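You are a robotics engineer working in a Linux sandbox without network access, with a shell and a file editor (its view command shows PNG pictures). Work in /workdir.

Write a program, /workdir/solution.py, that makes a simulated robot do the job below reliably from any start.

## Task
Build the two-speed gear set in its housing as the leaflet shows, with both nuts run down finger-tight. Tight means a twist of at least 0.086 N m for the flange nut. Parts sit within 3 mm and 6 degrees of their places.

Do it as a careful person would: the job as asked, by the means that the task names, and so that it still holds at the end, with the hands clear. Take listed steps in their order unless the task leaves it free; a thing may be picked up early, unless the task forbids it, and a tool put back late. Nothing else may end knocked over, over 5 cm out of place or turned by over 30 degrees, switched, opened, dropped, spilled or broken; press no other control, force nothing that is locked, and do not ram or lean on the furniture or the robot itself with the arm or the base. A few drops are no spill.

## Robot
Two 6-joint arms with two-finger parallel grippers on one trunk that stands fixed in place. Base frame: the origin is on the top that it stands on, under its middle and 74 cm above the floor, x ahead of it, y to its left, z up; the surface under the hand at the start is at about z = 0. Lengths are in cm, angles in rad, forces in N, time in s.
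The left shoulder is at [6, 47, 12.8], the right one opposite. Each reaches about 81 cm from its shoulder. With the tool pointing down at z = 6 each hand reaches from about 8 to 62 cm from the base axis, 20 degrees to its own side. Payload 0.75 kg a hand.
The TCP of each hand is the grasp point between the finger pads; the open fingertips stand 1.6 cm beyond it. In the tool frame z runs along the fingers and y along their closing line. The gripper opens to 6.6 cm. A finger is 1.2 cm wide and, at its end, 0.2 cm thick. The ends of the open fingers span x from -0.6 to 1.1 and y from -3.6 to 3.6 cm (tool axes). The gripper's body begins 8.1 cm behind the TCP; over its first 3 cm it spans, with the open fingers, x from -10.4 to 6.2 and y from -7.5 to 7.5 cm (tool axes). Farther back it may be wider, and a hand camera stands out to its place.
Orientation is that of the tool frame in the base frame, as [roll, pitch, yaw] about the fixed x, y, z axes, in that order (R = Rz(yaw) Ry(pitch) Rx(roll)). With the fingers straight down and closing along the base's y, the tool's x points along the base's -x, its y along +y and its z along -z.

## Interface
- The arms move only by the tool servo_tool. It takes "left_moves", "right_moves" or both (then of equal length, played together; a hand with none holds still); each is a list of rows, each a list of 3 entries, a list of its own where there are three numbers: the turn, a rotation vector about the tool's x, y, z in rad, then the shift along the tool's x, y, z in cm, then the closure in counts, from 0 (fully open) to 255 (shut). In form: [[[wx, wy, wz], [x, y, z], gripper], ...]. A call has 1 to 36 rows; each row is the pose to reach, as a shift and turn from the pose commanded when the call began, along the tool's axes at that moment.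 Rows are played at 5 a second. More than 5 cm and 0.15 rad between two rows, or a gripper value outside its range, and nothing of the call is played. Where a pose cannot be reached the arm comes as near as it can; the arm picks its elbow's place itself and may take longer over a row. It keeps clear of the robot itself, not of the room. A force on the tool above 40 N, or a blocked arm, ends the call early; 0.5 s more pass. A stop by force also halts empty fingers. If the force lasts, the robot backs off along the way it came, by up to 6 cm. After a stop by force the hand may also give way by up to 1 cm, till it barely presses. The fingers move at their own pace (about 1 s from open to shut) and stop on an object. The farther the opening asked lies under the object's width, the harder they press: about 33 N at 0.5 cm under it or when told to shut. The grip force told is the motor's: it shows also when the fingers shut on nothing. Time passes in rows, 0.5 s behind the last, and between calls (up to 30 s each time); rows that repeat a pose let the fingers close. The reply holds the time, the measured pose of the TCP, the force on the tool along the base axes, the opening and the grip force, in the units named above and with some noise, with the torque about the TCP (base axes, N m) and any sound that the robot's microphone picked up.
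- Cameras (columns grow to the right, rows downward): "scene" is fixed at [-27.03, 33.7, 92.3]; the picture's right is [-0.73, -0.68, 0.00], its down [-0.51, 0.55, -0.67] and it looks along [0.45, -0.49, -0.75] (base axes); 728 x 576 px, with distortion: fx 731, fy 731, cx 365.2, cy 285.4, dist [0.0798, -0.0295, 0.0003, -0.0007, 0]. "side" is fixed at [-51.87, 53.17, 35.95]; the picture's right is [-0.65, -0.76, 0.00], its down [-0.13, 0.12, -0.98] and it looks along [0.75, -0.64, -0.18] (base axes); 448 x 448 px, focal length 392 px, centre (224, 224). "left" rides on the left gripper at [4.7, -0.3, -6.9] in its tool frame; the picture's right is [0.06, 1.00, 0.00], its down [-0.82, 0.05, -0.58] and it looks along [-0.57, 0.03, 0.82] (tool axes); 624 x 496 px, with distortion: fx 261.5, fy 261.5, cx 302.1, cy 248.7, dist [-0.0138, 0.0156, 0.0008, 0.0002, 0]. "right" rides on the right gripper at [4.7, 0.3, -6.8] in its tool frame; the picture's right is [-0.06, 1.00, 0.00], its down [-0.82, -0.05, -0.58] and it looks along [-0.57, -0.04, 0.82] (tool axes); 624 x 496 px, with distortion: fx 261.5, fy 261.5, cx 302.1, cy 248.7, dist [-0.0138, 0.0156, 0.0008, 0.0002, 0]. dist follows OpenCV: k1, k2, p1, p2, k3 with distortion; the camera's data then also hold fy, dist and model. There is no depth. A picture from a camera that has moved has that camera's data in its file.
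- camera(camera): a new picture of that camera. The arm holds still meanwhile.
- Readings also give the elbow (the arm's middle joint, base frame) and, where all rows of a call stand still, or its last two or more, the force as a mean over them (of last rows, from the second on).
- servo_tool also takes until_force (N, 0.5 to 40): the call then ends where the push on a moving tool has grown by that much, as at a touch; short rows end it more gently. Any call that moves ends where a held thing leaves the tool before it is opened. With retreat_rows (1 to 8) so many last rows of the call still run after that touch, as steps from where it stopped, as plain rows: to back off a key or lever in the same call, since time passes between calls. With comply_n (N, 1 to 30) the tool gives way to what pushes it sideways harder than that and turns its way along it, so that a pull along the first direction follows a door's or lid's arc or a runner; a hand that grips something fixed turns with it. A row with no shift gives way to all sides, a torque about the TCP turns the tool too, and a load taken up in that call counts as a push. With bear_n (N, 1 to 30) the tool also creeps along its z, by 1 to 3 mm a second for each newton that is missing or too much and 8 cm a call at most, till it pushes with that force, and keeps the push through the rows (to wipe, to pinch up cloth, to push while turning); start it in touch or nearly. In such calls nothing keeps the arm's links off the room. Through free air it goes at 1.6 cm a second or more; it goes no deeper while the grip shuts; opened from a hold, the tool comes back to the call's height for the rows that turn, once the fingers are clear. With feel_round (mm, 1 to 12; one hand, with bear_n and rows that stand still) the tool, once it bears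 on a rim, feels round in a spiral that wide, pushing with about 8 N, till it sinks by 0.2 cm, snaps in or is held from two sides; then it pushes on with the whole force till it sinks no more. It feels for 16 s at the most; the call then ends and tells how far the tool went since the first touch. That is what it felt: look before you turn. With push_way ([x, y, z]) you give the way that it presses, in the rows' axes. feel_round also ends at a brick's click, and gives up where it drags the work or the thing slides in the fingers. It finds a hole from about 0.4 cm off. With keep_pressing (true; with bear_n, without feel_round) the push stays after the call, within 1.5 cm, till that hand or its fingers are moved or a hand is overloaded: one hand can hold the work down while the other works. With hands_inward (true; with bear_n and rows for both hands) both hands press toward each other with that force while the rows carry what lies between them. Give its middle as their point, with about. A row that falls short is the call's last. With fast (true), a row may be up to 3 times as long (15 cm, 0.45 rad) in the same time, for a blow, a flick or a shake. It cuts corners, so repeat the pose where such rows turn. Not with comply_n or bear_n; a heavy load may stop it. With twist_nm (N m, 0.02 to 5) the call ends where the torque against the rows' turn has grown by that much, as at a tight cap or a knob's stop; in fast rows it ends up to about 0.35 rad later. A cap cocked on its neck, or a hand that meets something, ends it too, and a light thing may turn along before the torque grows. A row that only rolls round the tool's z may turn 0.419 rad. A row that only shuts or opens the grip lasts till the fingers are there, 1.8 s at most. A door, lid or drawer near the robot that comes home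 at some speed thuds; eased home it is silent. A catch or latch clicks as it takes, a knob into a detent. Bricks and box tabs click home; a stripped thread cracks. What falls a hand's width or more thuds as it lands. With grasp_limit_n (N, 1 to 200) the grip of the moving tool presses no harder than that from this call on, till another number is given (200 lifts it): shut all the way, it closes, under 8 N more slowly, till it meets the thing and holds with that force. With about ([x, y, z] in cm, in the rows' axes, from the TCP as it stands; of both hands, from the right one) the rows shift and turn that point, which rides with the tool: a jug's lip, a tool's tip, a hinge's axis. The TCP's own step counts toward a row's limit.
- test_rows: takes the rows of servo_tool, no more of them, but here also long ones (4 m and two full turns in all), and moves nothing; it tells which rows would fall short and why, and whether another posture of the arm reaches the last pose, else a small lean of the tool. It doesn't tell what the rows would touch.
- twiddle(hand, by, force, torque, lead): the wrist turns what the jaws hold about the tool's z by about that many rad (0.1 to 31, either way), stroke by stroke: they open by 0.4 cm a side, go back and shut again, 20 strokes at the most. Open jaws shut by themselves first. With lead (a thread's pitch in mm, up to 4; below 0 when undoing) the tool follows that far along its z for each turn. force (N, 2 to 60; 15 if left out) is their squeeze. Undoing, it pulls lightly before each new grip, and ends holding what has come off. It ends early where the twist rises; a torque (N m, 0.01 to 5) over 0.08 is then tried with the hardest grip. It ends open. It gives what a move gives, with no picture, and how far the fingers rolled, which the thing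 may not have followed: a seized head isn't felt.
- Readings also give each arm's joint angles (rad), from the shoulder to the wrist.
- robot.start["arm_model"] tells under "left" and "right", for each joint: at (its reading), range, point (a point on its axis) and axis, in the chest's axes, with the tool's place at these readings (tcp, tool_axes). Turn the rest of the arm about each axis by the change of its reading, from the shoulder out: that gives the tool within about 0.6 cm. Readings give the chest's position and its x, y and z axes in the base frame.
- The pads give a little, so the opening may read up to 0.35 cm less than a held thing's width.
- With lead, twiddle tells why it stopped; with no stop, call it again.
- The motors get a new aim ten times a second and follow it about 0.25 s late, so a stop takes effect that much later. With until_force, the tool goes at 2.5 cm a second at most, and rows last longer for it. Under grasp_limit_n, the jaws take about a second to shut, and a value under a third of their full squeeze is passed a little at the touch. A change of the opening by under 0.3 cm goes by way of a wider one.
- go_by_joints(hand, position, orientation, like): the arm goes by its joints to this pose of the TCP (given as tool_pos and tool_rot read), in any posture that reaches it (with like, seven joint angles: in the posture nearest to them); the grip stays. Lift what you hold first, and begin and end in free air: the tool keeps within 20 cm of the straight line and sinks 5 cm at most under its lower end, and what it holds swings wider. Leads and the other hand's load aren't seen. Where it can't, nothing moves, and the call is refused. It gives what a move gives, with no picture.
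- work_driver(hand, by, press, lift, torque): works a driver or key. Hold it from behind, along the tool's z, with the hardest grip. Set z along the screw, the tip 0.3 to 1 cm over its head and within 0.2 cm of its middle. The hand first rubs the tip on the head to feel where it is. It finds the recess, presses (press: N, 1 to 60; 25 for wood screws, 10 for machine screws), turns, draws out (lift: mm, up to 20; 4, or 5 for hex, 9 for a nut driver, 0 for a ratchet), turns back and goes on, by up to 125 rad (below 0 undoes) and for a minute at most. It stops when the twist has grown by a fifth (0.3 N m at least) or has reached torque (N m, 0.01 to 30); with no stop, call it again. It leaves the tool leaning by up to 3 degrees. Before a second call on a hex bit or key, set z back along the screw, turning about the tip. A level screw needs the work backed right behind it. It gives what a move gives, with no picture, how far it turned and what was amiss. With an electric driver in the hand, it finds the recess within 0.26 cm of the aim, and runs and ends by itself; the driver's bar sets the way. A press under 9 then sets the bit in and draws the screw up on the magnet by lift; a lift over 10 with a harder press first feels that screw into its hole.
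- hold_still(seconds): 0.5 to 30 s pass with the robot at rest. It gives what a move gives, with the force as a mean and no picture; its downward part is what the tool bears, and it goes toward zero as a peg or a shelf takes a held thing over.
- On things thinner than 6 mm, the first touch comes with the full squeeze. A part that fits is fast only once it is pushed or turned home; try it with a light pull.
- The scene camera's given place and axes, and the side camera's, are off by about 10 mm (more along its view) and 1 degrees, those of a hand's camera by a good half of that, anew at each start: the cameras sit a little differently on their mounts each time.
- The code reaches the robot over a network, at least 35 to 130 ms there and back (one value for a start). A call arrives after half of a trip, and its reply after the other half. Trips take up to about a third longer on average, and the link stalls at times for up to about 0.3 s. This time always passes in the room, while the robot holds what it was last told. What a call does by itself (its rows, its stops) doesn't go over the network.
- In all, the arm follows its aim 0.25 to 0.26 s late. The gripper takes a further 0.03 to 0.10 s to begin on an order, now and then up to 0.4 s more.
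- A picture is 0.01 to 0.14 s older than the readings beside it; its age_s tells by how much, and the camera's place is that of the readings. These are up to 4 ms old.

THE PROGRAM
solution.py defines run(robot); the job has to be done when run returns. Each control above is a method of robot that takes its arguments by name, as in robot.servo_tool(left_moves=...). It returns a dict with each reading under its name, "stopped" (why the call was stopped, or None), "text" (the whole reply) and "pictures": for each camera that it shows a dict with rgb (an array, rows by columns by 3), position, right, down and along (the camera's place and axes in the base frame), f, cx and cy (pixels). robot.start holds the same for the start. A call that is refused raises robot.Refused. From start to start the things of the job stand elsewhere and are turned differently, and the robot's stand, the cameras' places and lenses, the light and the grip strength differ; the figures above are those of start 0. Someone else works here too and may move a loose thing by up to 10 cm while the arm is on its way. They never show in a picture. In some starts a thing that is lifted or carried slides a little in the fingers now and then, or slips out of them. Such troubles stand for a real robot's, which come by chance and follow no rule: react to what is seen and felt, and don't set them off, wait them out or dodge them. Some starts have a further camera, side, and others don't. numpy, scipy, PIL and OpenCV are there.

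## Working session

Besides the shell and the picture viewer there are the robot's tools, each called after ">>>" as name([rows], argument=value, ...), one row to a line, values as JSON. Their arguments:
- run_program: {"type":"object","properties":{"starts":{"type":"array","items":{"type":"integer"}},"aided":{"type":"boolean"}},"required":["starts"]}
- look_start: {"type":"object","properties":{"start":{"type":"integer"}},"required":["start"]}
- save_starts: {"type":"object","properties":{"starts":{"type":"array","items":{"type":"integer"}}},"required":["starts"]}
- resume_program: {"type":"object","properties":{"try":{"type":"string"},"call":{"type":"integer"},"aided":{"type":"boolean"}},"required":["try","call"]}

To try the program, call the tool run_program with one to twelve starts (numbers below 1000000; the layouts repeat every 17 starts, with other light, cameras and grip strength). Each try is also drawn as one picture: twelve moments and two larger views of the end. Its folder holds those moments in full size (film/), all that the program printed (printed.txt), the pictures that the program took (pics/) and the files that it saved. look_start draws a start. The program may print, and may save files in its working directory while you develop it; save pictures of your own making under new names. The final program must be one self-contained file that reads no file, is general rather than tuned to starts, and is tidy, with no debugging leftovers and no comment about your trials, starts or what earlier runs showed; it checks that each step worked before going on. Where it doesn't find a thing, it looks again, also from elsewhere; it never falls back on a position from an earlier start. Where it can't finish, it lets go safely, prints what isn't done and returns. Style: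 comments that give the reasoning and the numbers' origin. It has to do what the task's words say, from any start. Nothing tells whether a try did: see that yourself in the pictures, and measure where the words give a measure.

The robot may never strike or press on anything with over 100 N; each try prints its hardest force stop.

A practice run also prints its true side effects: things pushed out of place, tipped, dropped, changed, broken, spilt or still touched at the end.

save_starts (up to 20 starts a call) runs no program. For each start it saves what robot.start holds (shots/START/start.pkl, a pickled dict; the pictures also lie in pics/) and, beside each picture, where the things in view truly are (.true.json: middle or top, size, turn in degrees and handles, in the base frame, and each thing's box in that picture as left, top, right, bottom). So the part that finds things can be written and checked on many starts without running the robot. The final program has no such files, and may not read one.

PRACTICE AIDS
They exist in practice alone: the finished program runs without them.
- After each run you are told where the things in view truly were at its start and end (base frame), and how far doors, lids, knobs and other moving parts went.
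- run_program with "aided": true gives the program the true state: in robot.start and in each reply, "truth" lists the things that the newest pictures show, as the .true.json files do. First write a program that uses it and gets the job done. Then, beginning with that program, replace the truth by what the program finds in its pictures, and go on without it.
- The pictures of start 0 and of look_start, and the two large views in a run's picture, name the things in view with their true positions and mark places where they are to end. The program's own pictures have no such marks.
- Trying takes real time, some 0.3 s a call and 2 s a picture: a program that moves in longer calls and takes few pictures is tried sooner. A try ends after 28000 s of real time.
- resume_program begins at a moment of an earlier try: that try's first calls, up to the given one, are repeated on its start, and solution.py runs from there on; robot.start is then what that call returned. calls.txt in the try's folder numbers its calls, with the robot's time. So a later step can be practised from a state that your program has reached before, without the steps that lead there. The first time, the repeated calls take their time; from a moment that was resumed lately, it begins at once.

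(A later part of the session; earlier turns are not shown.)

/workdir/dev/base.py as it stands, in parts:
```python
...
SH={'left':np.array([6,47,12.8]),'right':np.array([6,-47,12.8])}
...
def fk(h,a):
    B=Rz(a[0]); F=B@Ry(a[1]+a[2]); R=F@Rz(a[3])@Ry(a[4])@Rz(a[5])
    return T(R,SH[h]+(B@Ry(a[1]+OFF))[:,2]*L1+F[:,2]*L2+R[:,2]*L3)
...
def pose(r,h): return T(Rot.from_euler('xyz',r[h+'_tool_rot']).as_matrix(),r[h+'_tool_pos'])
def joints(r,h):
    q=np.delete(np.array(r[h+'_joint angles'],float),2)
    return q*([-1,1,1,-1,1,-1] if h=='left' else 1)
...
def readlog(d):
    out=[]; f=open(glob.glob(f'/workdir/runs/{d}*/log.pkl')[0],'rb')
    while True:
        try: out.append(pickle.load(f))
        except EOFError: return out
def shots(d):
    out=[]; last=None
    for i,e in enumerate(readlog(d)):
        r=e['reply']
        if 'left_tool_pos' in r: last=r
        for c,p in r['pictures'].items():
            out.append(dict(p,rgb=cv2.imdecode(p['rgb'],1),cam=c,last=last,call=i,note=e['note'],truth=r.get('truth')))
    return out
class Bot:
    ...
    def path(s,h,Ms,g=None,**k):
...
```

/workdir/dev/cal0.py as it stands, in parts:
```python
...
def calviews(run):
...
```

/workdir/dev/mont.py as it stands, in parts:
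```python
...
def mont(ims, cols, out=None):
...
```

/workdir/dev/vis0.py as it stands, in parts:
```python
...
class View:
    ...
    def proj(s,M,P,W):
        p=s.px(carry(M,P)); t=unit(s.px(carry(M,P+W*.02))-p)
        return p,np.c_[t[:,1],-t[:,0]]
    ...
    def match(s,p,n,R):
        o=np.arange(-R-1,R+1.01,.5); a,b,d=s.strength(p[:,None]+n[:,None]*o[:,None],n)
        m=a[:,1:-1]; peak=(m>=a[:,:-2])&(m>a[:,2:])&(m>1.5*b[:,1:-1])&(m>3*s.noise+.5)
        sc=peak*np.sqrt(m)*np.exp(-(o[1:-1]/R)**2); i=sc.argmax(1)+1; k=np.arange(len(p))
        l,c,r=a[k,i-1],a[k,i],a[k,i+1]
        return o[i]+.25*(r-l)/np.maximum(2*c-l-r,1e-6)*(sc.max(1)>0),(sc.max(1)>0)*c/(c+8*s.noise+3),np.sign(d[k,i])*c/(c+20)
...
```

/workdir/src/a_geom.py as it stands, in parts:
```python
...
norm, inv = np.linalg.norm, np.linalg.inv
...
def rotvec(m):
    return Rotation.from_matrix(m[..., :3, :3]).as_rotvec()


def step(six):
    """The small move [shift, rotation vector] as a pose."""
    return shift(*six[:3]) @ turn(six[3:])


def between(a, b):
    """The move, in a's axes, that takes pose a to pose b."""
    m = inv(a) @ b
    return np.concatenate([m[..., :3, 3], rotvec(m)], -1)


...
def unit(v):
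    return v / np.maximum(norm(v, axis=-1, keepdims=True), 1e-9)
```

```bash
cd /workdir && cat > dev/truth.py <<'E'
import json,glob,numpy as np
def layout(s):
    T=[]
    for f in sorted(glob.glob(f'/workdir/shots/{s}/pics/*.true.json')):
        for t in json.load(open(f))['things']:
            if not any(t['name']==u['name'] and np.allclose(t['centre'],u['centre'],atol=.3) for u in T): T.append(t)
    return T
E
python -c "
import sys; sys.path.insert(0,'dev')
from truth import *
ab={'ball bearing':'B','input shaft':'IN','output shaft':'OUT','small drive gear':'sD','large driven gear':'Ld','large drive gear':'LD','small driven gear':'sd','grooved shift collar':'col','spacer sleeve':'slv','shift fork':'fork','bearing plate':'pl','flange nut':'nut','shift rail':'rail'}
for s in range(17):
    print(s,' '.join('%s(%.0f,%.0f%s)'%(ab.get(t['name'],t['name']),t['centre'][0],t['centre'][1],(' y%.0f'%t['yaw']) if t['name'] in('shift fork','bearing plate') else '') for t in sorted(layout(s),key=lambda t:t['name']) if t['name'] not in('input shaft','shift rail')))
"
cd dev; python -c "
from base import *; from mont import mont
S=shots('004_start5')
print(len(S)); 
for i,s in enumerate(S): print(i,s['cam'],s['note'].get('what'),end=' | ')
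mont([S[i]['rgb'][...,::-1] for i in (6,9,14,20,27,30)],3,'../v/a.png')
"
```

```text
0 B(34,12) B(40,-5) B(46,-5) B(14,-2) pl(43,-40 y-90) nut(21,-28) col(46,-16) LD(20,-40) Ld(16,-15) OUT(41,12) fork(7,-18 y-87) sD(47,27) sd(46,7) slv(33,-43)
1 B(26,34) B(35,45) B(42,28) B(6,31) pl(36,-7 y-103) nut(43,16) col(37,-27) LD(20,-29) Ld(16,-10) OUT(36,28) fork(44,-35 y81) sD(17,27) sd(36,12) slv(30,-24)
2 B(26,12) B(10,9) B(19,17) B(9,18) pl(40,-31 y-88) nut(15,3) col(8,-31) LD(13,-16) Ld(30,-38) OUT(36,12) fork(28,-45 y-4) sD(42,0) sd(26,26) slv(38,-13)
3 B(30,37) B(29,26) B(40,42) B(5,27) pl(49,-27 y5) nut(15,11) col(33,-14) LD(26,-18) Ld(12,-7) OUT(36,28) fork(18,-26 y-4) sD(44,17) sd(15,17) slv(38,-15)
4 B(16,32) B(25,24) B(26,36) B(46,15) pl(41,-20 y72) nut(41,15) col(24,-9) LD(43,-35) Ld(21,-16) OUT(41,28) fork(50,-3 y-69) sD(42,-6) sd(13,24) slv(34,-35)
5 B(17,9) B(13,26) B(14,16) B(42,7) pl(55,-25 y121) nut(45,-10) col(29,-29) LD(31,-19) Ld(13,-7) OUT(41,22) fork(20,-35 y36) sD(35,34) sd(44,-3) slv(39,-1)
6 B(31,16) B(22,-2) B(12,19) B(47,21) pl(30,-44 y-98) nut(13,10) col(49,-17) LD(21,-16) Ld(28,-28) OUT(41,12) fork(12,-27 y-59) sD(18,26) sd(27,7) slv(42,-12)
7 B(26,15) B(45,18) B(31,28) B(39,32) pl(39,-34 y101) nut(30,21) col(11,-22) LD(43,-16) Ld(27,-32) OUT(36,18) fork(9,-9 y105) sD(11,4) sd(39,-7) slv(36,-18)
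8 B(26,18) B(25,6) B(50,24) B(45,-5) pl(40,-35 y-100) nut(52,1) col(37,-50) LD(25,-37) Ld(45,-19) OUT(41,12) fork(20,-47 y83) sD(20,21) sd(26,25) slv(18,-28)
9 B(21,28) B(48,13) B(25,19) B(15,4) pl(48,-12 y90) nut(35,33) col(41,-36) LD(39,-27) Ld(33,-18) OUT(41,22) fork(12,-26 y5) sD(13,19) sd(47,4) slv(20,-2)
10 B(46,34) B(46,18) B(14,23) B(14,13) pl(42,-19 y74) nut(42,0) col(14,-17) LD(29,-20) Ld(33,-35) OUT(41,22) fork(53,-23 y86) sD(46,10) sd(29,30) slv(19,-34)
11 B(29,24) B(20,22) B(13,6) B(42,0) pl(43,-26 y-92) nut(20,7) col(43,-8) LD(33,-24) Ld(22,-20) OUT(41,22) fork(24,-34 y-23) sD(49,20) sd(51,5) slv(21,12)
12 B(28,24) B(20,5) B(31,40) B(22,36) pl(58,-32 y-152) nut(41,8) col(36,-21) LD(19,-34) Ld(4,-13) OUT(41,22) fork(36,-38 y108) sD(17,-7) sd(42,-4) slv(23,-15)
13 B(48,9) B(33,46) B(19,15) B(21,23) pl(42,-30 y-175) nut(45,-5) col(10,-21) LD(29,-17) Ld(21,-2) OUT(41,28) fork(16,-23 y101) sD(29,38) sd(11,15) slv(42,14)
14 B(42,30) B(48,24) B(7,12) B(24,22) pl(57,-40 y5) nut(35,10) col(29,-41) LD(21,-4) Ld(16,-29) OUT(41,12) fork(46,-26 y-27) sD(20,4) sd(11,21) slv(44,-16)
15 B(26,18) B(26,42) B(49,15) B(21,32) pl(42,-19 y10) nut(50,22) col(48,-4) LD(22,-20) Ld(12,-19) OUT(41,22) fork(24,-30 y-77) sD(29,31) sd(6,14) slv(15,-6)
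16 B(29,33) B(20,0) B(18,32) B(8,8) pl(45,-19 y-73) nut(20,13) col(57,-28) LD(20,-29) Ld(35,-41) OUT(41,22) fork(29,-28 y21) sD(23,22) sd(48,9) slv(44,4)
82
0 scene None | 1 right None | 2 left None | 3 side None | 4 scene None | 5 left housing | 6 left housing | 7 left housing | 8 left housing | 9 left housing | 10 left housing | 11 left housing | 12 left housing | 13 left housing | 14 left housing | 15 left housing | 16 left housing | 17 left housing | 18 left housing | 19 left housing | 20 left housing | 21 left housing | 22 left housing | 23 left housing | 24 left (13, 26) | 25 left (13, 26) | 26 left (13, 26) | 27 left (35, 34) | 28 left (35, 34) | 29 left (35, 34) | 30 left (41, 22.5) | 31 left (41, 22.5) | 32 left (41, 22.5) | 33 left fingers | 34 left fingers | 35 left fingers | 36 left fingers | 37 left fingers | 38 left fingers | 39 right housing | 40 right housing | 41 right housing | 42 right housing | 43 right housing | 44 right housing | 45 right housing | 46 right housing | 47 right housing | 48 right housing | 49 right housing | 50 right housing | 51 right housing | 52 right housing | 53 right housing | 54 right housing | 55 right housing | 56 right housing | 57 right housing | 58 right (13, -7) | 59 right (13, -7) | 60 right (13, -7) | 61 right (20, -35) | 62 right (20, -35) | 63 right (20, -35) | 64 right (29, -29) | 65 right (29, -29) | 66 right (29, -29) | 67 right (31, -19) | 68 right (31, -19) | 69 right (31, -19) | 70 right (45, -10) | 71 right (45, -10) | 72 right (45, -10) | 73 right (55, -25) | 74 right (55, -25) | 75 right (55, -25) | 76 right fingers | 77 right fingers | 78 right fingers | 79 right fingers | 80 right fingers | 81 right fingers | 
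```

View /workdir/v/a.png

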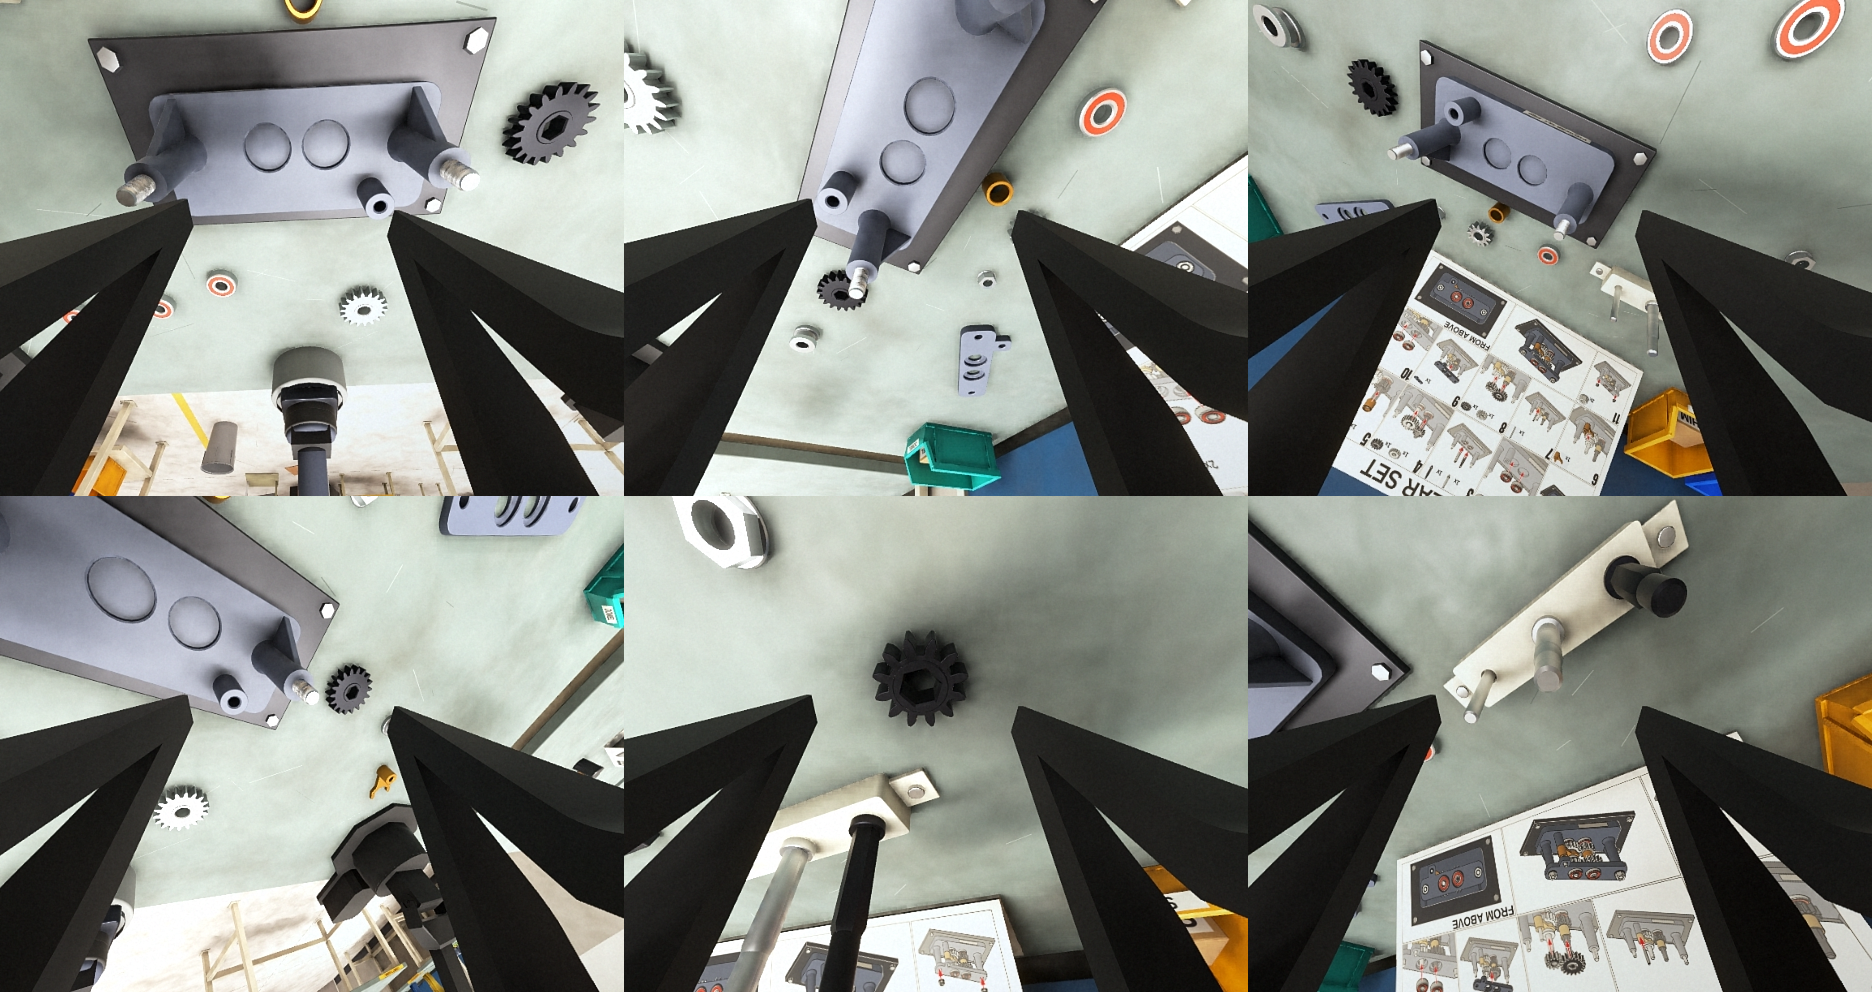

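```bash
cd /workdir && cp src/a_geom.py dev/old_a.py && cp src/b_shape.py dev/old_b.py && sed -i "1s#.*#exec(open('/workdir/dev/old_a.py').read()+open('/workdir/dev/old_b.py').read())#" dev/vis0.py && cat t.py && cd dev && python -c "
from base import *
for s in range(17):
    r=pickle.load(open(f'../shots/{s}/start.pkl','rb'))
    o=[]
    for h in SH:
        P=pose(r,h); o.append(fk(h,joints(r,h))[:3,3]-P[:3,3])
        c=r['pictures'][h]; C=T(np.array([c['right'],c['down'],c['along']]).T,c['position']); X=inv(P)@C; o.append(X[:3,3]); o.append(np.array([c['f'],c['cx'],c['cy']]).round())
    print(s,*o)
print({k:v for k,v in c.items() if k!='rgb'})
print(r['arm_model']['left'])
"
```

```text
import sys; sys.path.insert(0,'/workdir/dev')
from cal0 import *; from mont import mont; from ba import ba
V=calviews('004_start5')+calviews('004_start22')
def line(s,a,b,n):
    a,b=np.array(a,float),np.array(b,float)
    s.points=np.vstack([s.points,np.linspace(a,b,n+2)[1:-1]]); s.ways=np.vstack([s.ways,np.tile(unit(b-a),(n,1))]); s.sides=np.r_[s.sides,np.zeros(n)]
def fing(w,xa,xb,zt,ka,da,t,kb,db,solid=True):
    s=Shape(); s.hides=lambda P,e:np.zeros(len(P),bool)
    for g in (-1,1):
        m=np.array([1,g,1])
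        line(s,m*[xa,w/2,zt],m*[xb,w/2,zt],10)
        line(s,m*[xa,w/2,zt],m*[xa-3*ka,w/2+3*da,zt-3],20)
        line(s,m*[xb,w/2+t,zt],m*[xb+2*kb,w/2+t+2*db,zt-2],20)
    return s
par=dict(w=6.6,xa=-.3,xb=.75,zt=1.6,ka=.38,da=.09,t=.15,kb=.3,db=.48)
vs=[v for v in V if v.s['note'].get('what') in ('fingers',(13,26),(13,-7),(29,-29)) and v.s['last'][v.s['cam']+'_grip_width']>6.5]
for v in vs: v.free[:]=1
M0=[inv(v.X) for v in vs]; s=fing(**par); sig=[.2,.2,.3,.002,.002,.01]
Ms=[v.fit(s,v.search(s,M,30,scales=(.92,.96,1,1.04,1.08)),sig,M0=M)[0] for v,M in zip(vs,M0)]
par,Ms,q=ba(fing,par,vs,Ms,(8,6,4,3,2,2,1.5,1.5),['w','zt'],sig,M0,psig=.1)
for v,a,b in zip(vs,M0,Ms): print(v.group,between(a,b),inv(b)[:3,3])
ims=[vs[0].draw([(fing(**par),Ms[0])],3,800)[200:600]]
MM={v.group:M for v,M in zip(vs,Ms)}
for k,w in enumerate((5,3.5,1.9,.6)):
    vs=[v for v in V if v.s['note'].get('what')=='fingers' and abs(v.s['last'][v.s['cam']+'_grip_width']-w)<.2]
    for v in vs: v.free[:]=1
    Ms=[MM[v.group] for v in vs]
    p,Ms,q=ba(fing,dict(par,w=w),vs,Ms,(3,2,1.5),[k for k in par if k!='w'],[1e-4]*6,Ms)
    if k: ims.append(vs[k].draw([(fing(**p),Ms[k])],3,800)[200:600])
mont(ims,2,'v/a.png')
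pickle.dump(MM,open('dev/fing.pkl','wb'))
0 [ 0.012 -0.024  0.006] [ 4.683 -0.233 -6.781] [262. 302. 249.] [0.005 0.055 0.033] [ 4.723  0.288 -6.779] [262. 302. 249.]
1 [0.008 0.055 0.03 ] [ 4.756 -0.248 -6.806] [262. 302. 249.] [-0.01  -0.018  0.033] [ 4.679  0.25  -6.826] [262. 302. 249.]
2 [ 0.018 -0.013 -0.007] [ 4.66  -0.291 -6.79 ] [262. 302. 249.] [-0.013 -0.007 -0.016] [ 4.763  0.27  -6.82 ] [262. 302. 249.]
3 [-0.004  0.037  0.014] [ 4.72  -0.332 -6.798] [262. 302. 249.] [-0.01   0.016 -0.001] [ 4.708  0.297 -6.775] [262. 302. 249.]
4 [0.009 0.023 0.034] [ 4.746 -0.27  -6.783] [262. 302. 249.] [-0.     0.    -0.011] [ 4.661  0.265 -6.816] [262. 302. 249.]
5 [-0.014  0.003  0.02 ] [ 4.724 -0.256 -6.8  ] [262. 302. 249.] [-0.031 -0.021 -0.015] [ 4.69   0.226 -6.808] [262. 302. 249.]
6 [ 0.044 -0.001 -0.027] [ 4.748 -0.295 -6.773] [262. 302. 249.] [ 0.015 -0.07   0.002] [ 4.658  0.267 -6.805] [262. 302. 249.]
7 [-0.024  0.012 -0.012] [ 4.669 -0.281 -6.79 ] [262. 302. 249.] [-0.01  -0.027  0.007] [ 4.762  0.311 -6.801] [262. 302. 249.]
8 [ 0.071  0.031 -0.044] [ 4.714 -0.241 -6.779] [262. 302. 249.] [-0.012  0.021  0.018] [ 4.69  0.25 -6.84] [262. 302. 249.]
9 [0.002 0.028 0.022] [ 4.654 -0.285 -6.779] [262. 302. 249.] [-0.029 -0.013 -0.017] [ 4.738  0.299 -6.811] [262. 302. 249.]
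10 [-0.019  0.008 -0.049] [ 4.672 -0.326 -6.771] [262. 302. 249.] [-0.044 -0.029 -0.035] [ 4.743  0.284 -6.801] [262. 302. 249.]
11 [-0.023 -0.02   0.016] [ 5.065 -0.358 -6.585] [262. 302. 249.] [-0.011  0.021  0.026] [ 4.682  0.32  -6.812] [262. 302. 249.]
12 [-0.006  0.001  0.008] [ 4.744 -0.311 -6.8  ] [262. 302. 249.] [-0.075  0.026 -0.017] [ 4.696  0.294 -6.819] [262. 302. 249.]
13 [-0.003 -0.013 -0.017] [ 4.686 -0.319 -6.784] [262. 302. 249.] [-0.006 -0.018 -0.028] [ 4.717  0.296 -6.781] [262. 302. 249.]
14 [-0.001  0.005  0.015] [ 4.69  -0.251 -6.758] [262. 302. 249.] [ 0.005 -0.049  0.012] [ 4.754  0.247 -6.799] [262. 302. 249.]
15 [-0.029  0.017  0.04 ] [ 4.765 -0.242 -6.768] [262. 302. 249.] [ 0.009  0.01  -0.034] [ 4.687  0.253 -6.782] [262. 302. 249.]
16 [-0.019 -0.003 -0.019] [ 4.759 -0.249 -6.798] [262. 302. 249.] [ 0.03  -0.02   0.019] [ 4.665  0.239 -6.802] [262. 302. 249.]
{'position': array([ 25.47, -46.75,  39.28]), 'right': array([ 0.052,  0.999, -0.001]), 'down': array([ 0.826, -0.043,  0.562]), 'along': array([ 0.561, -0.03 , -0.828]), 'f': 261.5, 'cx': 302.1, 'cy': 248.7, 'fy': 261.5, 'dist': array([-0.014,  0.016,  0.001,  0.   ,  0.   ]), 'model': 'radial', 'age_s': 0.025}
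{'at': [0.65275, -0.08954, 0.0, 1.49173, 0.0007, 1.76051, 0.64996], 'range': [[-3.05433, 3.05433], [-1.81514, 1.22173], [0.0, 0.0], [0.03491, 3.10669], [-3.05433, 3.05433], [-1.8326, 2.19911], [-3.05433, 3.05433]], 'point': [[6.0, 47.0, -4.8], [6.0, 47.0, 0.0], [6.0, 47.0, 0.0], [8.58, 45.03, 30.42], [24.24, 33.05, 33.77], [32.07, 27.06, 35.45], [31.89, 27.19, 24.98]], 'axis': [[0.0, 0.0, -1.0], [0.6074, 0.7944, 0.0], [0.0, 0.0, 0.0], [0.6074, 0.7944, 0.0], [-0.7831, 0.5988, -0.1678], [0.6075, 0.7943, -0.0008], [0.0172, -0.0122, 0.9998]], 'slides': [False, False, False, False, False, False, False], 'tcp': [31.74, 27.31, 15.48], 'tool_axes': [[-0.9999, 0.0021, 0.0164], [0.0023, 0.9999, 0.0122], [-0.0164, 0.0122, -0.9998]]}
```

```bash
cd /workdir/dev; python -c "
from base import *; from mont import mont
S=shots('004_start5')
print([S[i]['last']['left_grip_width'] for i in range(33,39)])
mont([cv2.LUT(S[i]['rgb'][...,::-1],(255*(np.arange(256)/255)**.6).astype('u1')) for i in range(33,39)],3,'../v/a.png')
"
```

```text
[6.6, 5.0, 3.5, 1.9, 0.6, 0.0]
```

View /workdir/v/a.png

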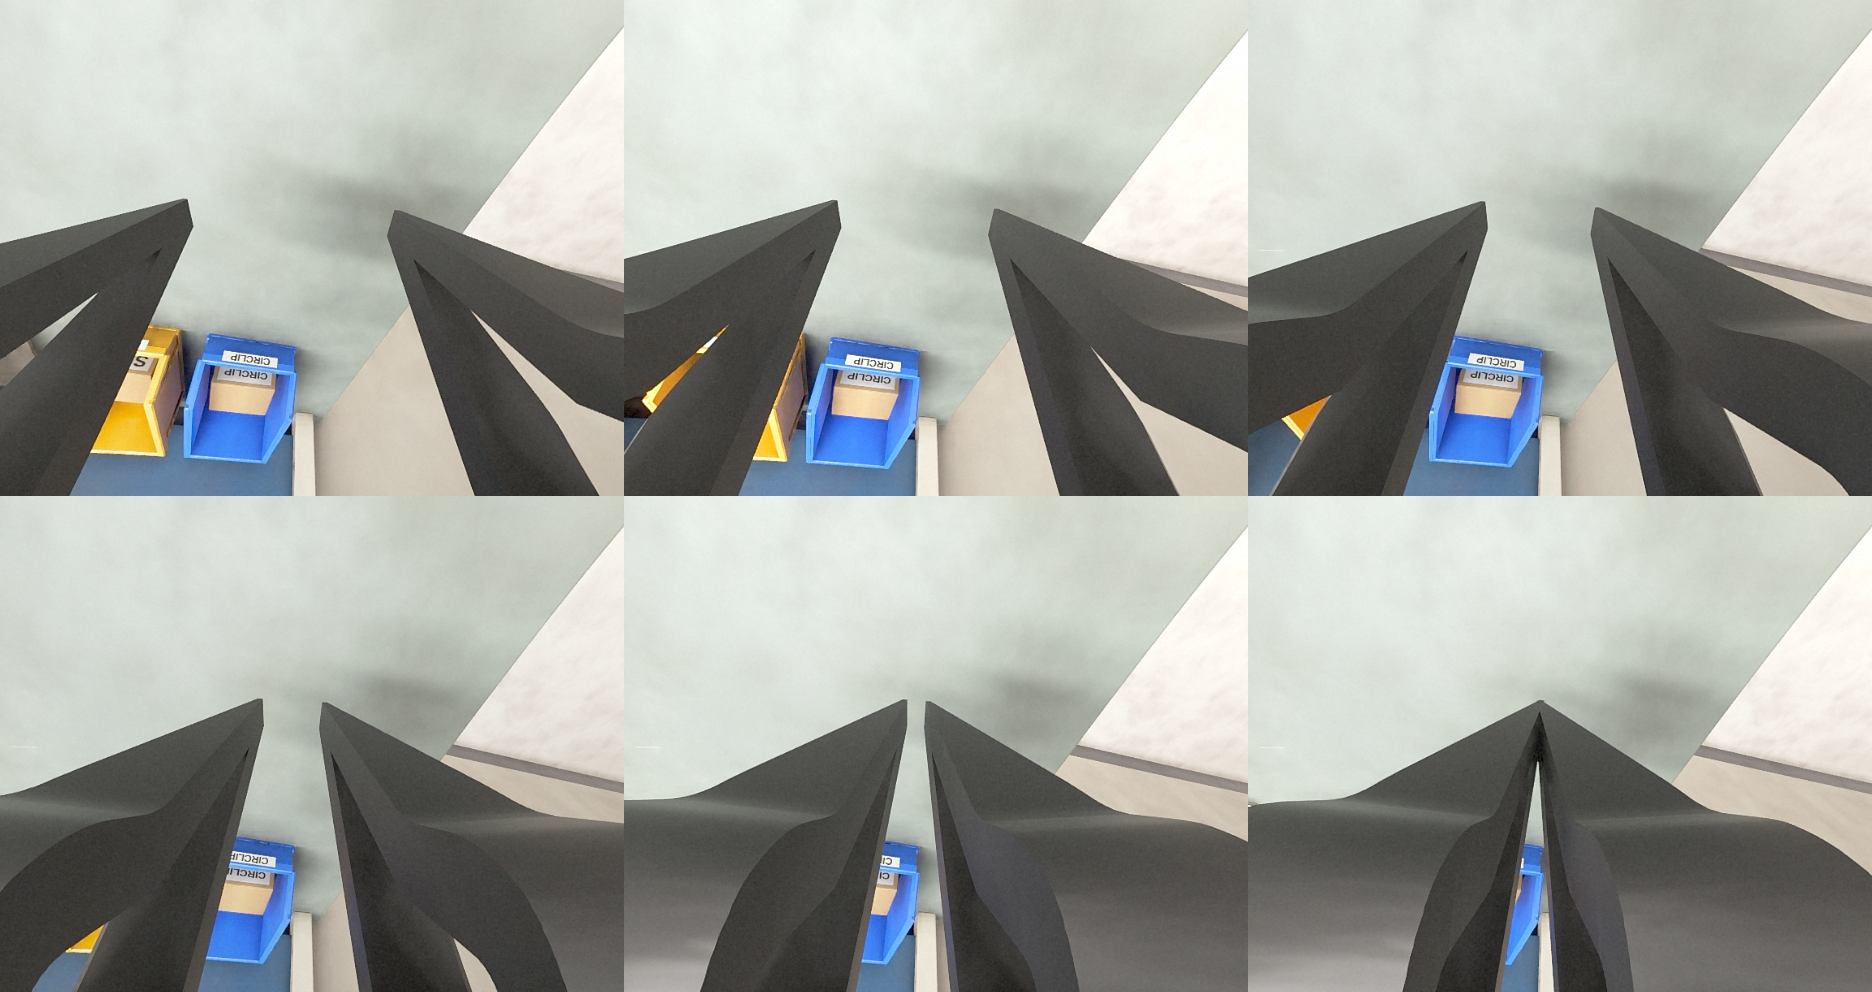

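```bash
cd /workdir && cat > t.py <<'E'
import sys; sys.path.insert(0,'/workdir/dev')
from cal0 import *; from mont import mont
V=calviews('004_start5')+calviews('004_start22')
for h in SH:
    X=[inv(pose(v.s['last'],h))@View(v.s).pose for v in V if v.s['cam']==h and v.s['call']>0]
    d=np.array([between(X[0],x) for x in X]); print(h,len(d),d.std(0)*10,abs(d-np.median(d,0)).max(0)*10); Xm=X[0]@step(np.median(d,0)); print(Xm[:3,3],rotvec(Xm).tolist())
print(V[8].s['right'].tolist(),V[8].s['position'].tolist(),V[8].s['last']['left_tool_pos'],V[8].s['last']['left_tool_rot'])
MM=pickle.load(open('dev/fing.pkl','rb')); G=list(MM)
L={r:readlog('004_'+r) for r in('start5','start22')}
vs=[v for v in V if v.s['note'].get('what')=='fingers' and v.s['last'][v.s['cam']+'_grip_width']>.3]
for v in vs:
    v.free[:]=1; e=L['start5' if 'start5' in v.group else 'start22'][v.s['call']-1]; v.g=e['args'][v.s['cam']+'_moves'][-1][2]
gs=sorted({v.g for v in vs}); print(gs,[v.s['last'][v.s['cam']+'_grip_width'] for v in vs])
X0={v.group:inv(v.X) for v in vs}
def model(w,p):
    xa,xb,za,ka,da,t,kb,db,xc=p; P=[];W=[]
    for g in(-1,1):
        m=np.array([1,g,1])
        for a,b,n in(([xa,w/2,za],[xb,w/2,1.6],10),([xa,w/2,za],[xa-3*ka,w/2+3*da,za-3],20),([xc,w/2+t,1.6],[xc+2*kb,w/2+t+2*db,-.4],20)):
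            a,b=m*a,m*b; P+=list(np.linspace(a,b,n+4)[2:-2]); W+=[unit(b-a)]*n
    return np.array(P),np.array(W)
p0=np.array([-.174,.761,1.6,.354,.097,.411,.209,.408,.761]); n=len(p0)
x=np.r_[p0,np.zeros(24),np.zeros(len(gs))]
def geo(x,v):
    k=G.index(v.group); w=6.6*(1-v.g/255)+x[n+24+gs.index(v.g)]
    return (MM[v.group]@step(x[n+6*k:n+6*k+6]),)+model(w,x[:n])
for R in(6,4,3,2,1.5):
    obs=[]
    for v in vs:
        p,nn=v.proj(*geo(x,v)); e,w,_=v.match(p,nn,R); obs.append((p+nn*e[:,None],nn,w))
    def f(x):
        r=[((v.proj(*geo(x,v))[0]-q)*nn).sum(1)*w/.3 for v,(q,nn,w) in zip(vs,obs)]
        r+=[between(X0[g],MM[g]@step(x[n+6*k:n+6*k+6]))/[.05,.05,.3,.003,.003,.02] for k,g in enumerate(G)]
        return np.concatenate(r+[x[n+24:]/np.r_[.005,[.05]*(len(gs)-1)],(x[:n]-p0)/.5,[(x[8]-x[1])/.01,(x[2]-1.6)/.01]])
    s=least_squares(f,x,loss='soft_l1'); x=s.x; print(R,np.sqrt(np.mean(s.fun**2))*.3,x[:n],x[n+24:])
for k,g in enumerate(G): M=MM[g]@step(x[n+6*k:n+6*k+6]); print(g,between(X0[g],M),inv(M)[:3,3])
E
python t.py
```

```text
left 68 [0.381 0.374 0.311 0.013 0.016 0.015] [0.806 0.963 1.177 0.049 0.041 0.056]
[ 4.722 -0.279 -6.79 ] [-0.49043224734900215, -0.4609426331861499, 1.4597343181761115]
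right 86 [0.335 0.366 0.378 0.014 0.015 0.016] [1.201 0.96  1.042 0.047 0.044 0.051]
[ 4.696  0.266 -6.805] [-0.46989598898523005, -0.4976756464608047, 1.5749206377125433]
[0.9893, -0.1454, 0.0034] [32.06, 5.29, 22.38] [31.43, 0.63, 15.58] [3.14, -0.005, 1.363]
[0, 60, 120, 180, 230] [6.6, 5.0, 3.5, 1.9, 0.6, 6.6, 5.0, 3.5, 1.9, 0.6, 6.59, 4.99, 3.49, 1.89, 0.61, 6.59, 4.99, 3.49, 1.89, 0.61]
6 0.12223327459254672 [-0.157  0.834  1.603  0.362  0.102  0.181  0.199  0.443  0.835] [ 0.    -0.05  -0.001 -0.051 -0.059]
4 0.12308191452801912 [-0.157  0.834  1.603  0.362  0.102  0.182  0.201  0.44   0.834] [ 0.    -0.05  -0.001 -0.051 -0.059]
3 0.12318316482754328 [-0.157  0.834  1.603  0.362  0.102  0.182  0.201  0.44   0.834] [ 0.    -0.05  -0.001 -0.051 -0.059]
2 0.12325822473899492 [-0.157  0.834  1.603  0.362  0.102  0.182  0.201  0.44   0.834] [ 0.    -0.05  -0.001 -0.051 -0.059]
1.5 0.12324732803459731 [-0.157  0.834  1.603  0.362  0.102  0.182  0.201  0.44   0.834] [ 0.    -0.05  -0.001 -0.051 -0.059]
004_start5left [ 0.011 -0.03   0.128  0.001  0.001  0.003] [ 4.509  0.019 -6.023]
004_start5right [-0.01  -0.002  0.043 -0.001 -0.001  0.001] [ 5.127  0.384 -7.359]
004_start22left [ 0.024 -0.036  0.183  0.001 -0.001  0.005] [ 4.452 -0.976 -7.463]
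004_start22right [-0.022  0.01   0.129 -0.002  0.    -0.004] [ 4.648  0.152 -6.548]
```

```bash
cd /workdir && cat > t.py <<'E'
import sys; sys.path.insert(0,'/workdir/dev')
from base import *; from vis0 import *
S=shots('004_start5')+shots('004_start22')
for h in SH:
    E=[s for s in S if s['cam']==h and s['call']>0]
    P=[pose(s['last'],h) for s in E]; J=[fk(h,joints(s['last'],h)) for s in E]; C=[]
    for s in E:
        M=np.eye(4); M[:3,:3]=Rotation.from_matrix(np.array([s['right'],s['down'],s['along']]).T).as_matrix(); M[:3,3]=s['position']; C.append(M)
    for n,A,B in(('pose-joint',P,J),('pose-cam',P,C),('joint-cam',J,C)):
        X=[inv(a)@b for a,b in zip(A,B)]; d=np.array([between(inv(X[0]),inv(x)) for x in X]); print(h,n,d.std(0)*[10,10,10,1e3,1e3,1e3])
for d in('002','005','006','007'):
    L=readlog(d); print(d,{n:sum(e['name']==n for e in L) for n in {e['name'] for e in L}})
    k=0
    for a,b in zip(L,L[1:]):
        if b['name']=='hold_still' and k<6 and 'left_tool_pos' in a['reply']:
            k+=1
            for e in(a,b): r=e['reply']; print(e['name'],r['left_tool_pos'],r['left_tool_rot'],r['left_joint angles'],r['right_tool_pos'],r['right_tool_rot'])
L=readlog('004_start5')
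for e in L[20:32]:
    r=e['reply']
    if 'left_tool_pos' in r: print(r['right_tool_pos'],r['right_tool_rot'],r['right_joint angles'])
E
python t.py
```

```text
left pose-joint [0.249 0.248 0.332 0.869 0.959 0.908]
left pose-cam [0.446 0.416 0.288 1.243 1.309 1.787]
left joint-cam [0.488 0.459 0.47  1.353 1.509 1.764]
right pose-joint [0.28  0.291 0.328 0.974 1.038 1.169]
right pose-cam [0.355 0.321 0.372 1.363 1.416 1.768]
right joint-cam [0.434 0.371 0.495 1.276 1.558 1.847]Traceback (most recent call last):
  File "/workdir/t.py", line 12, in <module>
    L=readlog(d); print(d,{n:sum(e['name']==n for e in L) for n in {e['name'] for e in L}})
  File "/workdir/dev/base.py", line 39, in readlog
    out=[]; f=open(glob.glob(f'/workdir/runs/{d}*/log.pkl')[0],'rb')
                   ~~~~~~~~~~~~~~~~~~~~~~~~~~~~~~~~~~~~~~~~^^^
IndexError: list index out of range
```

```bash
cd /workdir && sed -i "s/('002','005'/('003','005'/" t.py && cat >> t.py <<'E'
for s in shots('004_start5')[33:39]: print(s['last']['left_tool_pos'],s['last']['left_tool_rot'],s['last']['left_joint angles'],s['position'].tolist(),s['along'].tolist())
E
python t.py | tail -n +7
```

```text
Traceback (most recent call last):
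  File "/workdir/t.py", line 12, in <module>
    L=readlog(d); print(d,{n:sum(e['name']==n for e in L) for n in {e['name'] for e in L}})
  File "/workdir/dev/base.py", line 39, in readlog
    out=[]; f=open(glob.glob(f'/workdir/runs/{d}*/log.pkl')[0],'rb')
                   ~~~~~~~~~~~~~~~~~~~~~~~~~~~~~~~~~~~~~~~~^^^
IndexError: list index out of range
```

```bash
cd /workdir && sed -i "s/('003','005'/('005'/" t.py && python t.py | tail -n +7
```

```text
005 {'start': 1, 'hold_still': 6, 'servo_tool': 131}
servo_tool [49.57, 36.05, 14.06] [-3.141, -0.028, 2.889] [0.246, 0.351, 0.0, 1.386, 0.0, 1.435, -0.009] [28.72, -2.24, 25.66] [-3.13, -0.004, -3.133]
hold_still [49.66, 36.05, 14.07] [3.141, -0.026, 2.888] [0.246, 0.353, 0.0, 1.382, 0.0, 1.435, -0.009] [28.72, -2.23, 25.66] [-3.13, -0.004, -3.133]
hold_still [49.66, 36.05, 14.07] [3.141, -0.026, 2.888] [0.246, 0.353, 0.0, 1.382, 0.0, 1.435, -0.009] [28.72, -2.23, 25.66] [-3.13, -0.004, -3.133]
hold_still [49.68, 36.05, 14.07] [3.141, -0.026, 2.888] [0.246, 0.353, 0.0, 1.381, 0.0, 1.435, -0.009] [28.72, -2.23, 25.67] [-3.13, -0.004, -3.133]
hold_still [49.68, 36.05, 14.07] [3.141, -0.026, 2.888] [0.246, 0.353, 0.0, 1.381, 0.0, 1.435, -0.009] [28.72, -2.23, 25.67] [-3.13, -0.004, -3.133]
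hold_still [49.7, 36.05, 14.08] [3.141, -0.026, 2.888] [0.246, 0.353, 0.0, 1.381, 0.0, 1.435, -0.009] [28.72, -2.23, 25.67] [-3.13, -0.004, -3.133]
hold_still [49.7, 36.05, 14.08] [3.141, -0.026, 2.888] [0.246, 0.353, 0.0, 1.381, 0.0, 1.435, -0.009] [28.72, -2.23, 25.67] [-3.13, -0.004, -3.133]
hold_still [49.72, 36.04, 14.1] [3.141, -0.026, 2.888] [0.246, 0.354, 0.0, 1.379, 0.0, 1.435, -0.007] [28.73, -2.25, 25.69] [-3.13, -0.004, -3.133]
hold_still [49.72, 36.04, 14.1] [3.141, -0.026, 2.888] [0.246, 0.354, 0.0, 1.379, 0.0, 1.435, -0.007] [28.73, -2.25, 25.69] [-3.13, -0.004, -3.133]
hold_still [49.76, 36.04, 14.11] [3.141, -0.025, 2.889] [0.246, 0.354, 0.0, 1.377, 0.0, 1.436, -0.007] [28.72, -2.24, 25.69] [-3.13, -0.004, -3.133]
hold_still [49.76, 36.04, 14.11] [3.141, -0.025, 2.889] [0.246, 0.354, 0.0, 1.377, 0.0, 1.436, -0.007] [28.72, -2.24, 25.69] [-3.13, -0.004, -3.133]
hold_still [49.8, 36.04, 14.09] [3.141, -0.025, 2.89] [0.246, 0.356, 0.0, 1.375, 0.0, 1.436, -0.007] [28.72, -2.23, 25.69] [-3.13, -0.002, -3.133]
006 {'start': 1, 'go_by_joints': 1, 'servo_tool': 185}
007 {'start': 1, 'go_by_joints': 1, 'servo_tool': 150}
[29.9, -46.96, 25.66] [3.13, -0.003, 3.138] [-0.009, -0.389, 0.0, 1.866, 0.012, 1.669, -0.005]
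[29.89, -46.97, 25.66] [3.128, -0.004, 3.138] [-0.01, -0.389, 0.0, 1.866, 0.014, 1.669, -0.005]
[29.89, -46.97, 25.66] [3.128, -0.004, 3.138] [-0.01, -0.389, 0.0, 1.866, 0.014, 1.669, -0.005]
[29.88, -46.98, 25.66] [3.128, -0.004, 3.138] [-0.01, -0.389, 0.0, 1.868, 0.014, 1.669, -0.005]
[29.88, -46.98, 25.66] [3.128, -0.004, 3.138] [-0.01, -0.391, 0.0, 1.868, 0.014, 1.669, -0.005]
[29.88, -46.98, 25.67] [3.128, -0.004, 3.138] [-0.01, -0.391, 0.0, 1.868, 0.014, 1.669, -0.005]
[35.03, 54.65, 12.0] [-3.124, 0.005, -2.88] [-0.269, -0.126, 0.0, 2.086, 0.019, 1.178, -0.016] [30.44, 53.28, 18.75] [0.5542, 0.1694, -0.815]
[34.89, 54.61, 11.86] [-3.124, -0.004, -2.878] [-0.271, -0.122, 0.0, 2.086, 0.019, 1.183, -0.014] [30.4, 53.28, 18.67] [0.5461, 0.1682, -0.8206]
[34.93, 54.7, 11.85] [-3.123, 0.0, -2.875] [-0.272, -0.122, 0.0, 2.086, 0.019, 1.178, -0.014] [30.45, 53.35, 18.64] [0.5487, 0.1706, -0.8184]
[34.91, 54.7, 11.84] [-3.123, 0.0, -2.875] [-0.272, -0.122, 0.0, 2.087, 0.021, 1.18, -0.014] [30.43, 53.35, 18.63] [0.5478, 0.1704, -0.819]
[34.88, 54.69, 11.83] [-3.123, -0.002, -2.875] [-0.272, -0.122, 0.0, 2.087, 0.021, 1.18, -0.014] [30.4, 53.34, 18.65] [0.5474, 0.17, -0.8194]
[34.88, 54.7, 11.83] [-3.123, -0.004, -2.875] [-0.272, -0.122, 0.0, 2.087, 0.021, 1.182, -0.014] [30.39, 53.34, 18.65] [0.5465, 0.1698, -0.82]
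```

```bash
cd /workdir && df -h . | tail -1 && cd dev && python -c "
from base import *; from mont import mont
S=shots('008_start5'); S2=shots('004_start5')
g=(255*(np.arange(256)/255)**.7).astype('u1')
def c(s,x=150,y=0): return cv2.resize(cv2.LUT(s['rgb'][y:y+260,x:x+310,::-1],g),None,fx=1.5,fy=1.5,interpolation=cv2.INTER_CUBIC)
mont([c(S[i]) for i in (4,5,7,10,13,14,15,16,17,18)]+[c(S2[i]) for i in (66,72,75,63,60,26)],4,'../v/a.png')
"
```

```text
/dev/vda        252G  1.7G   80G   3% /
```

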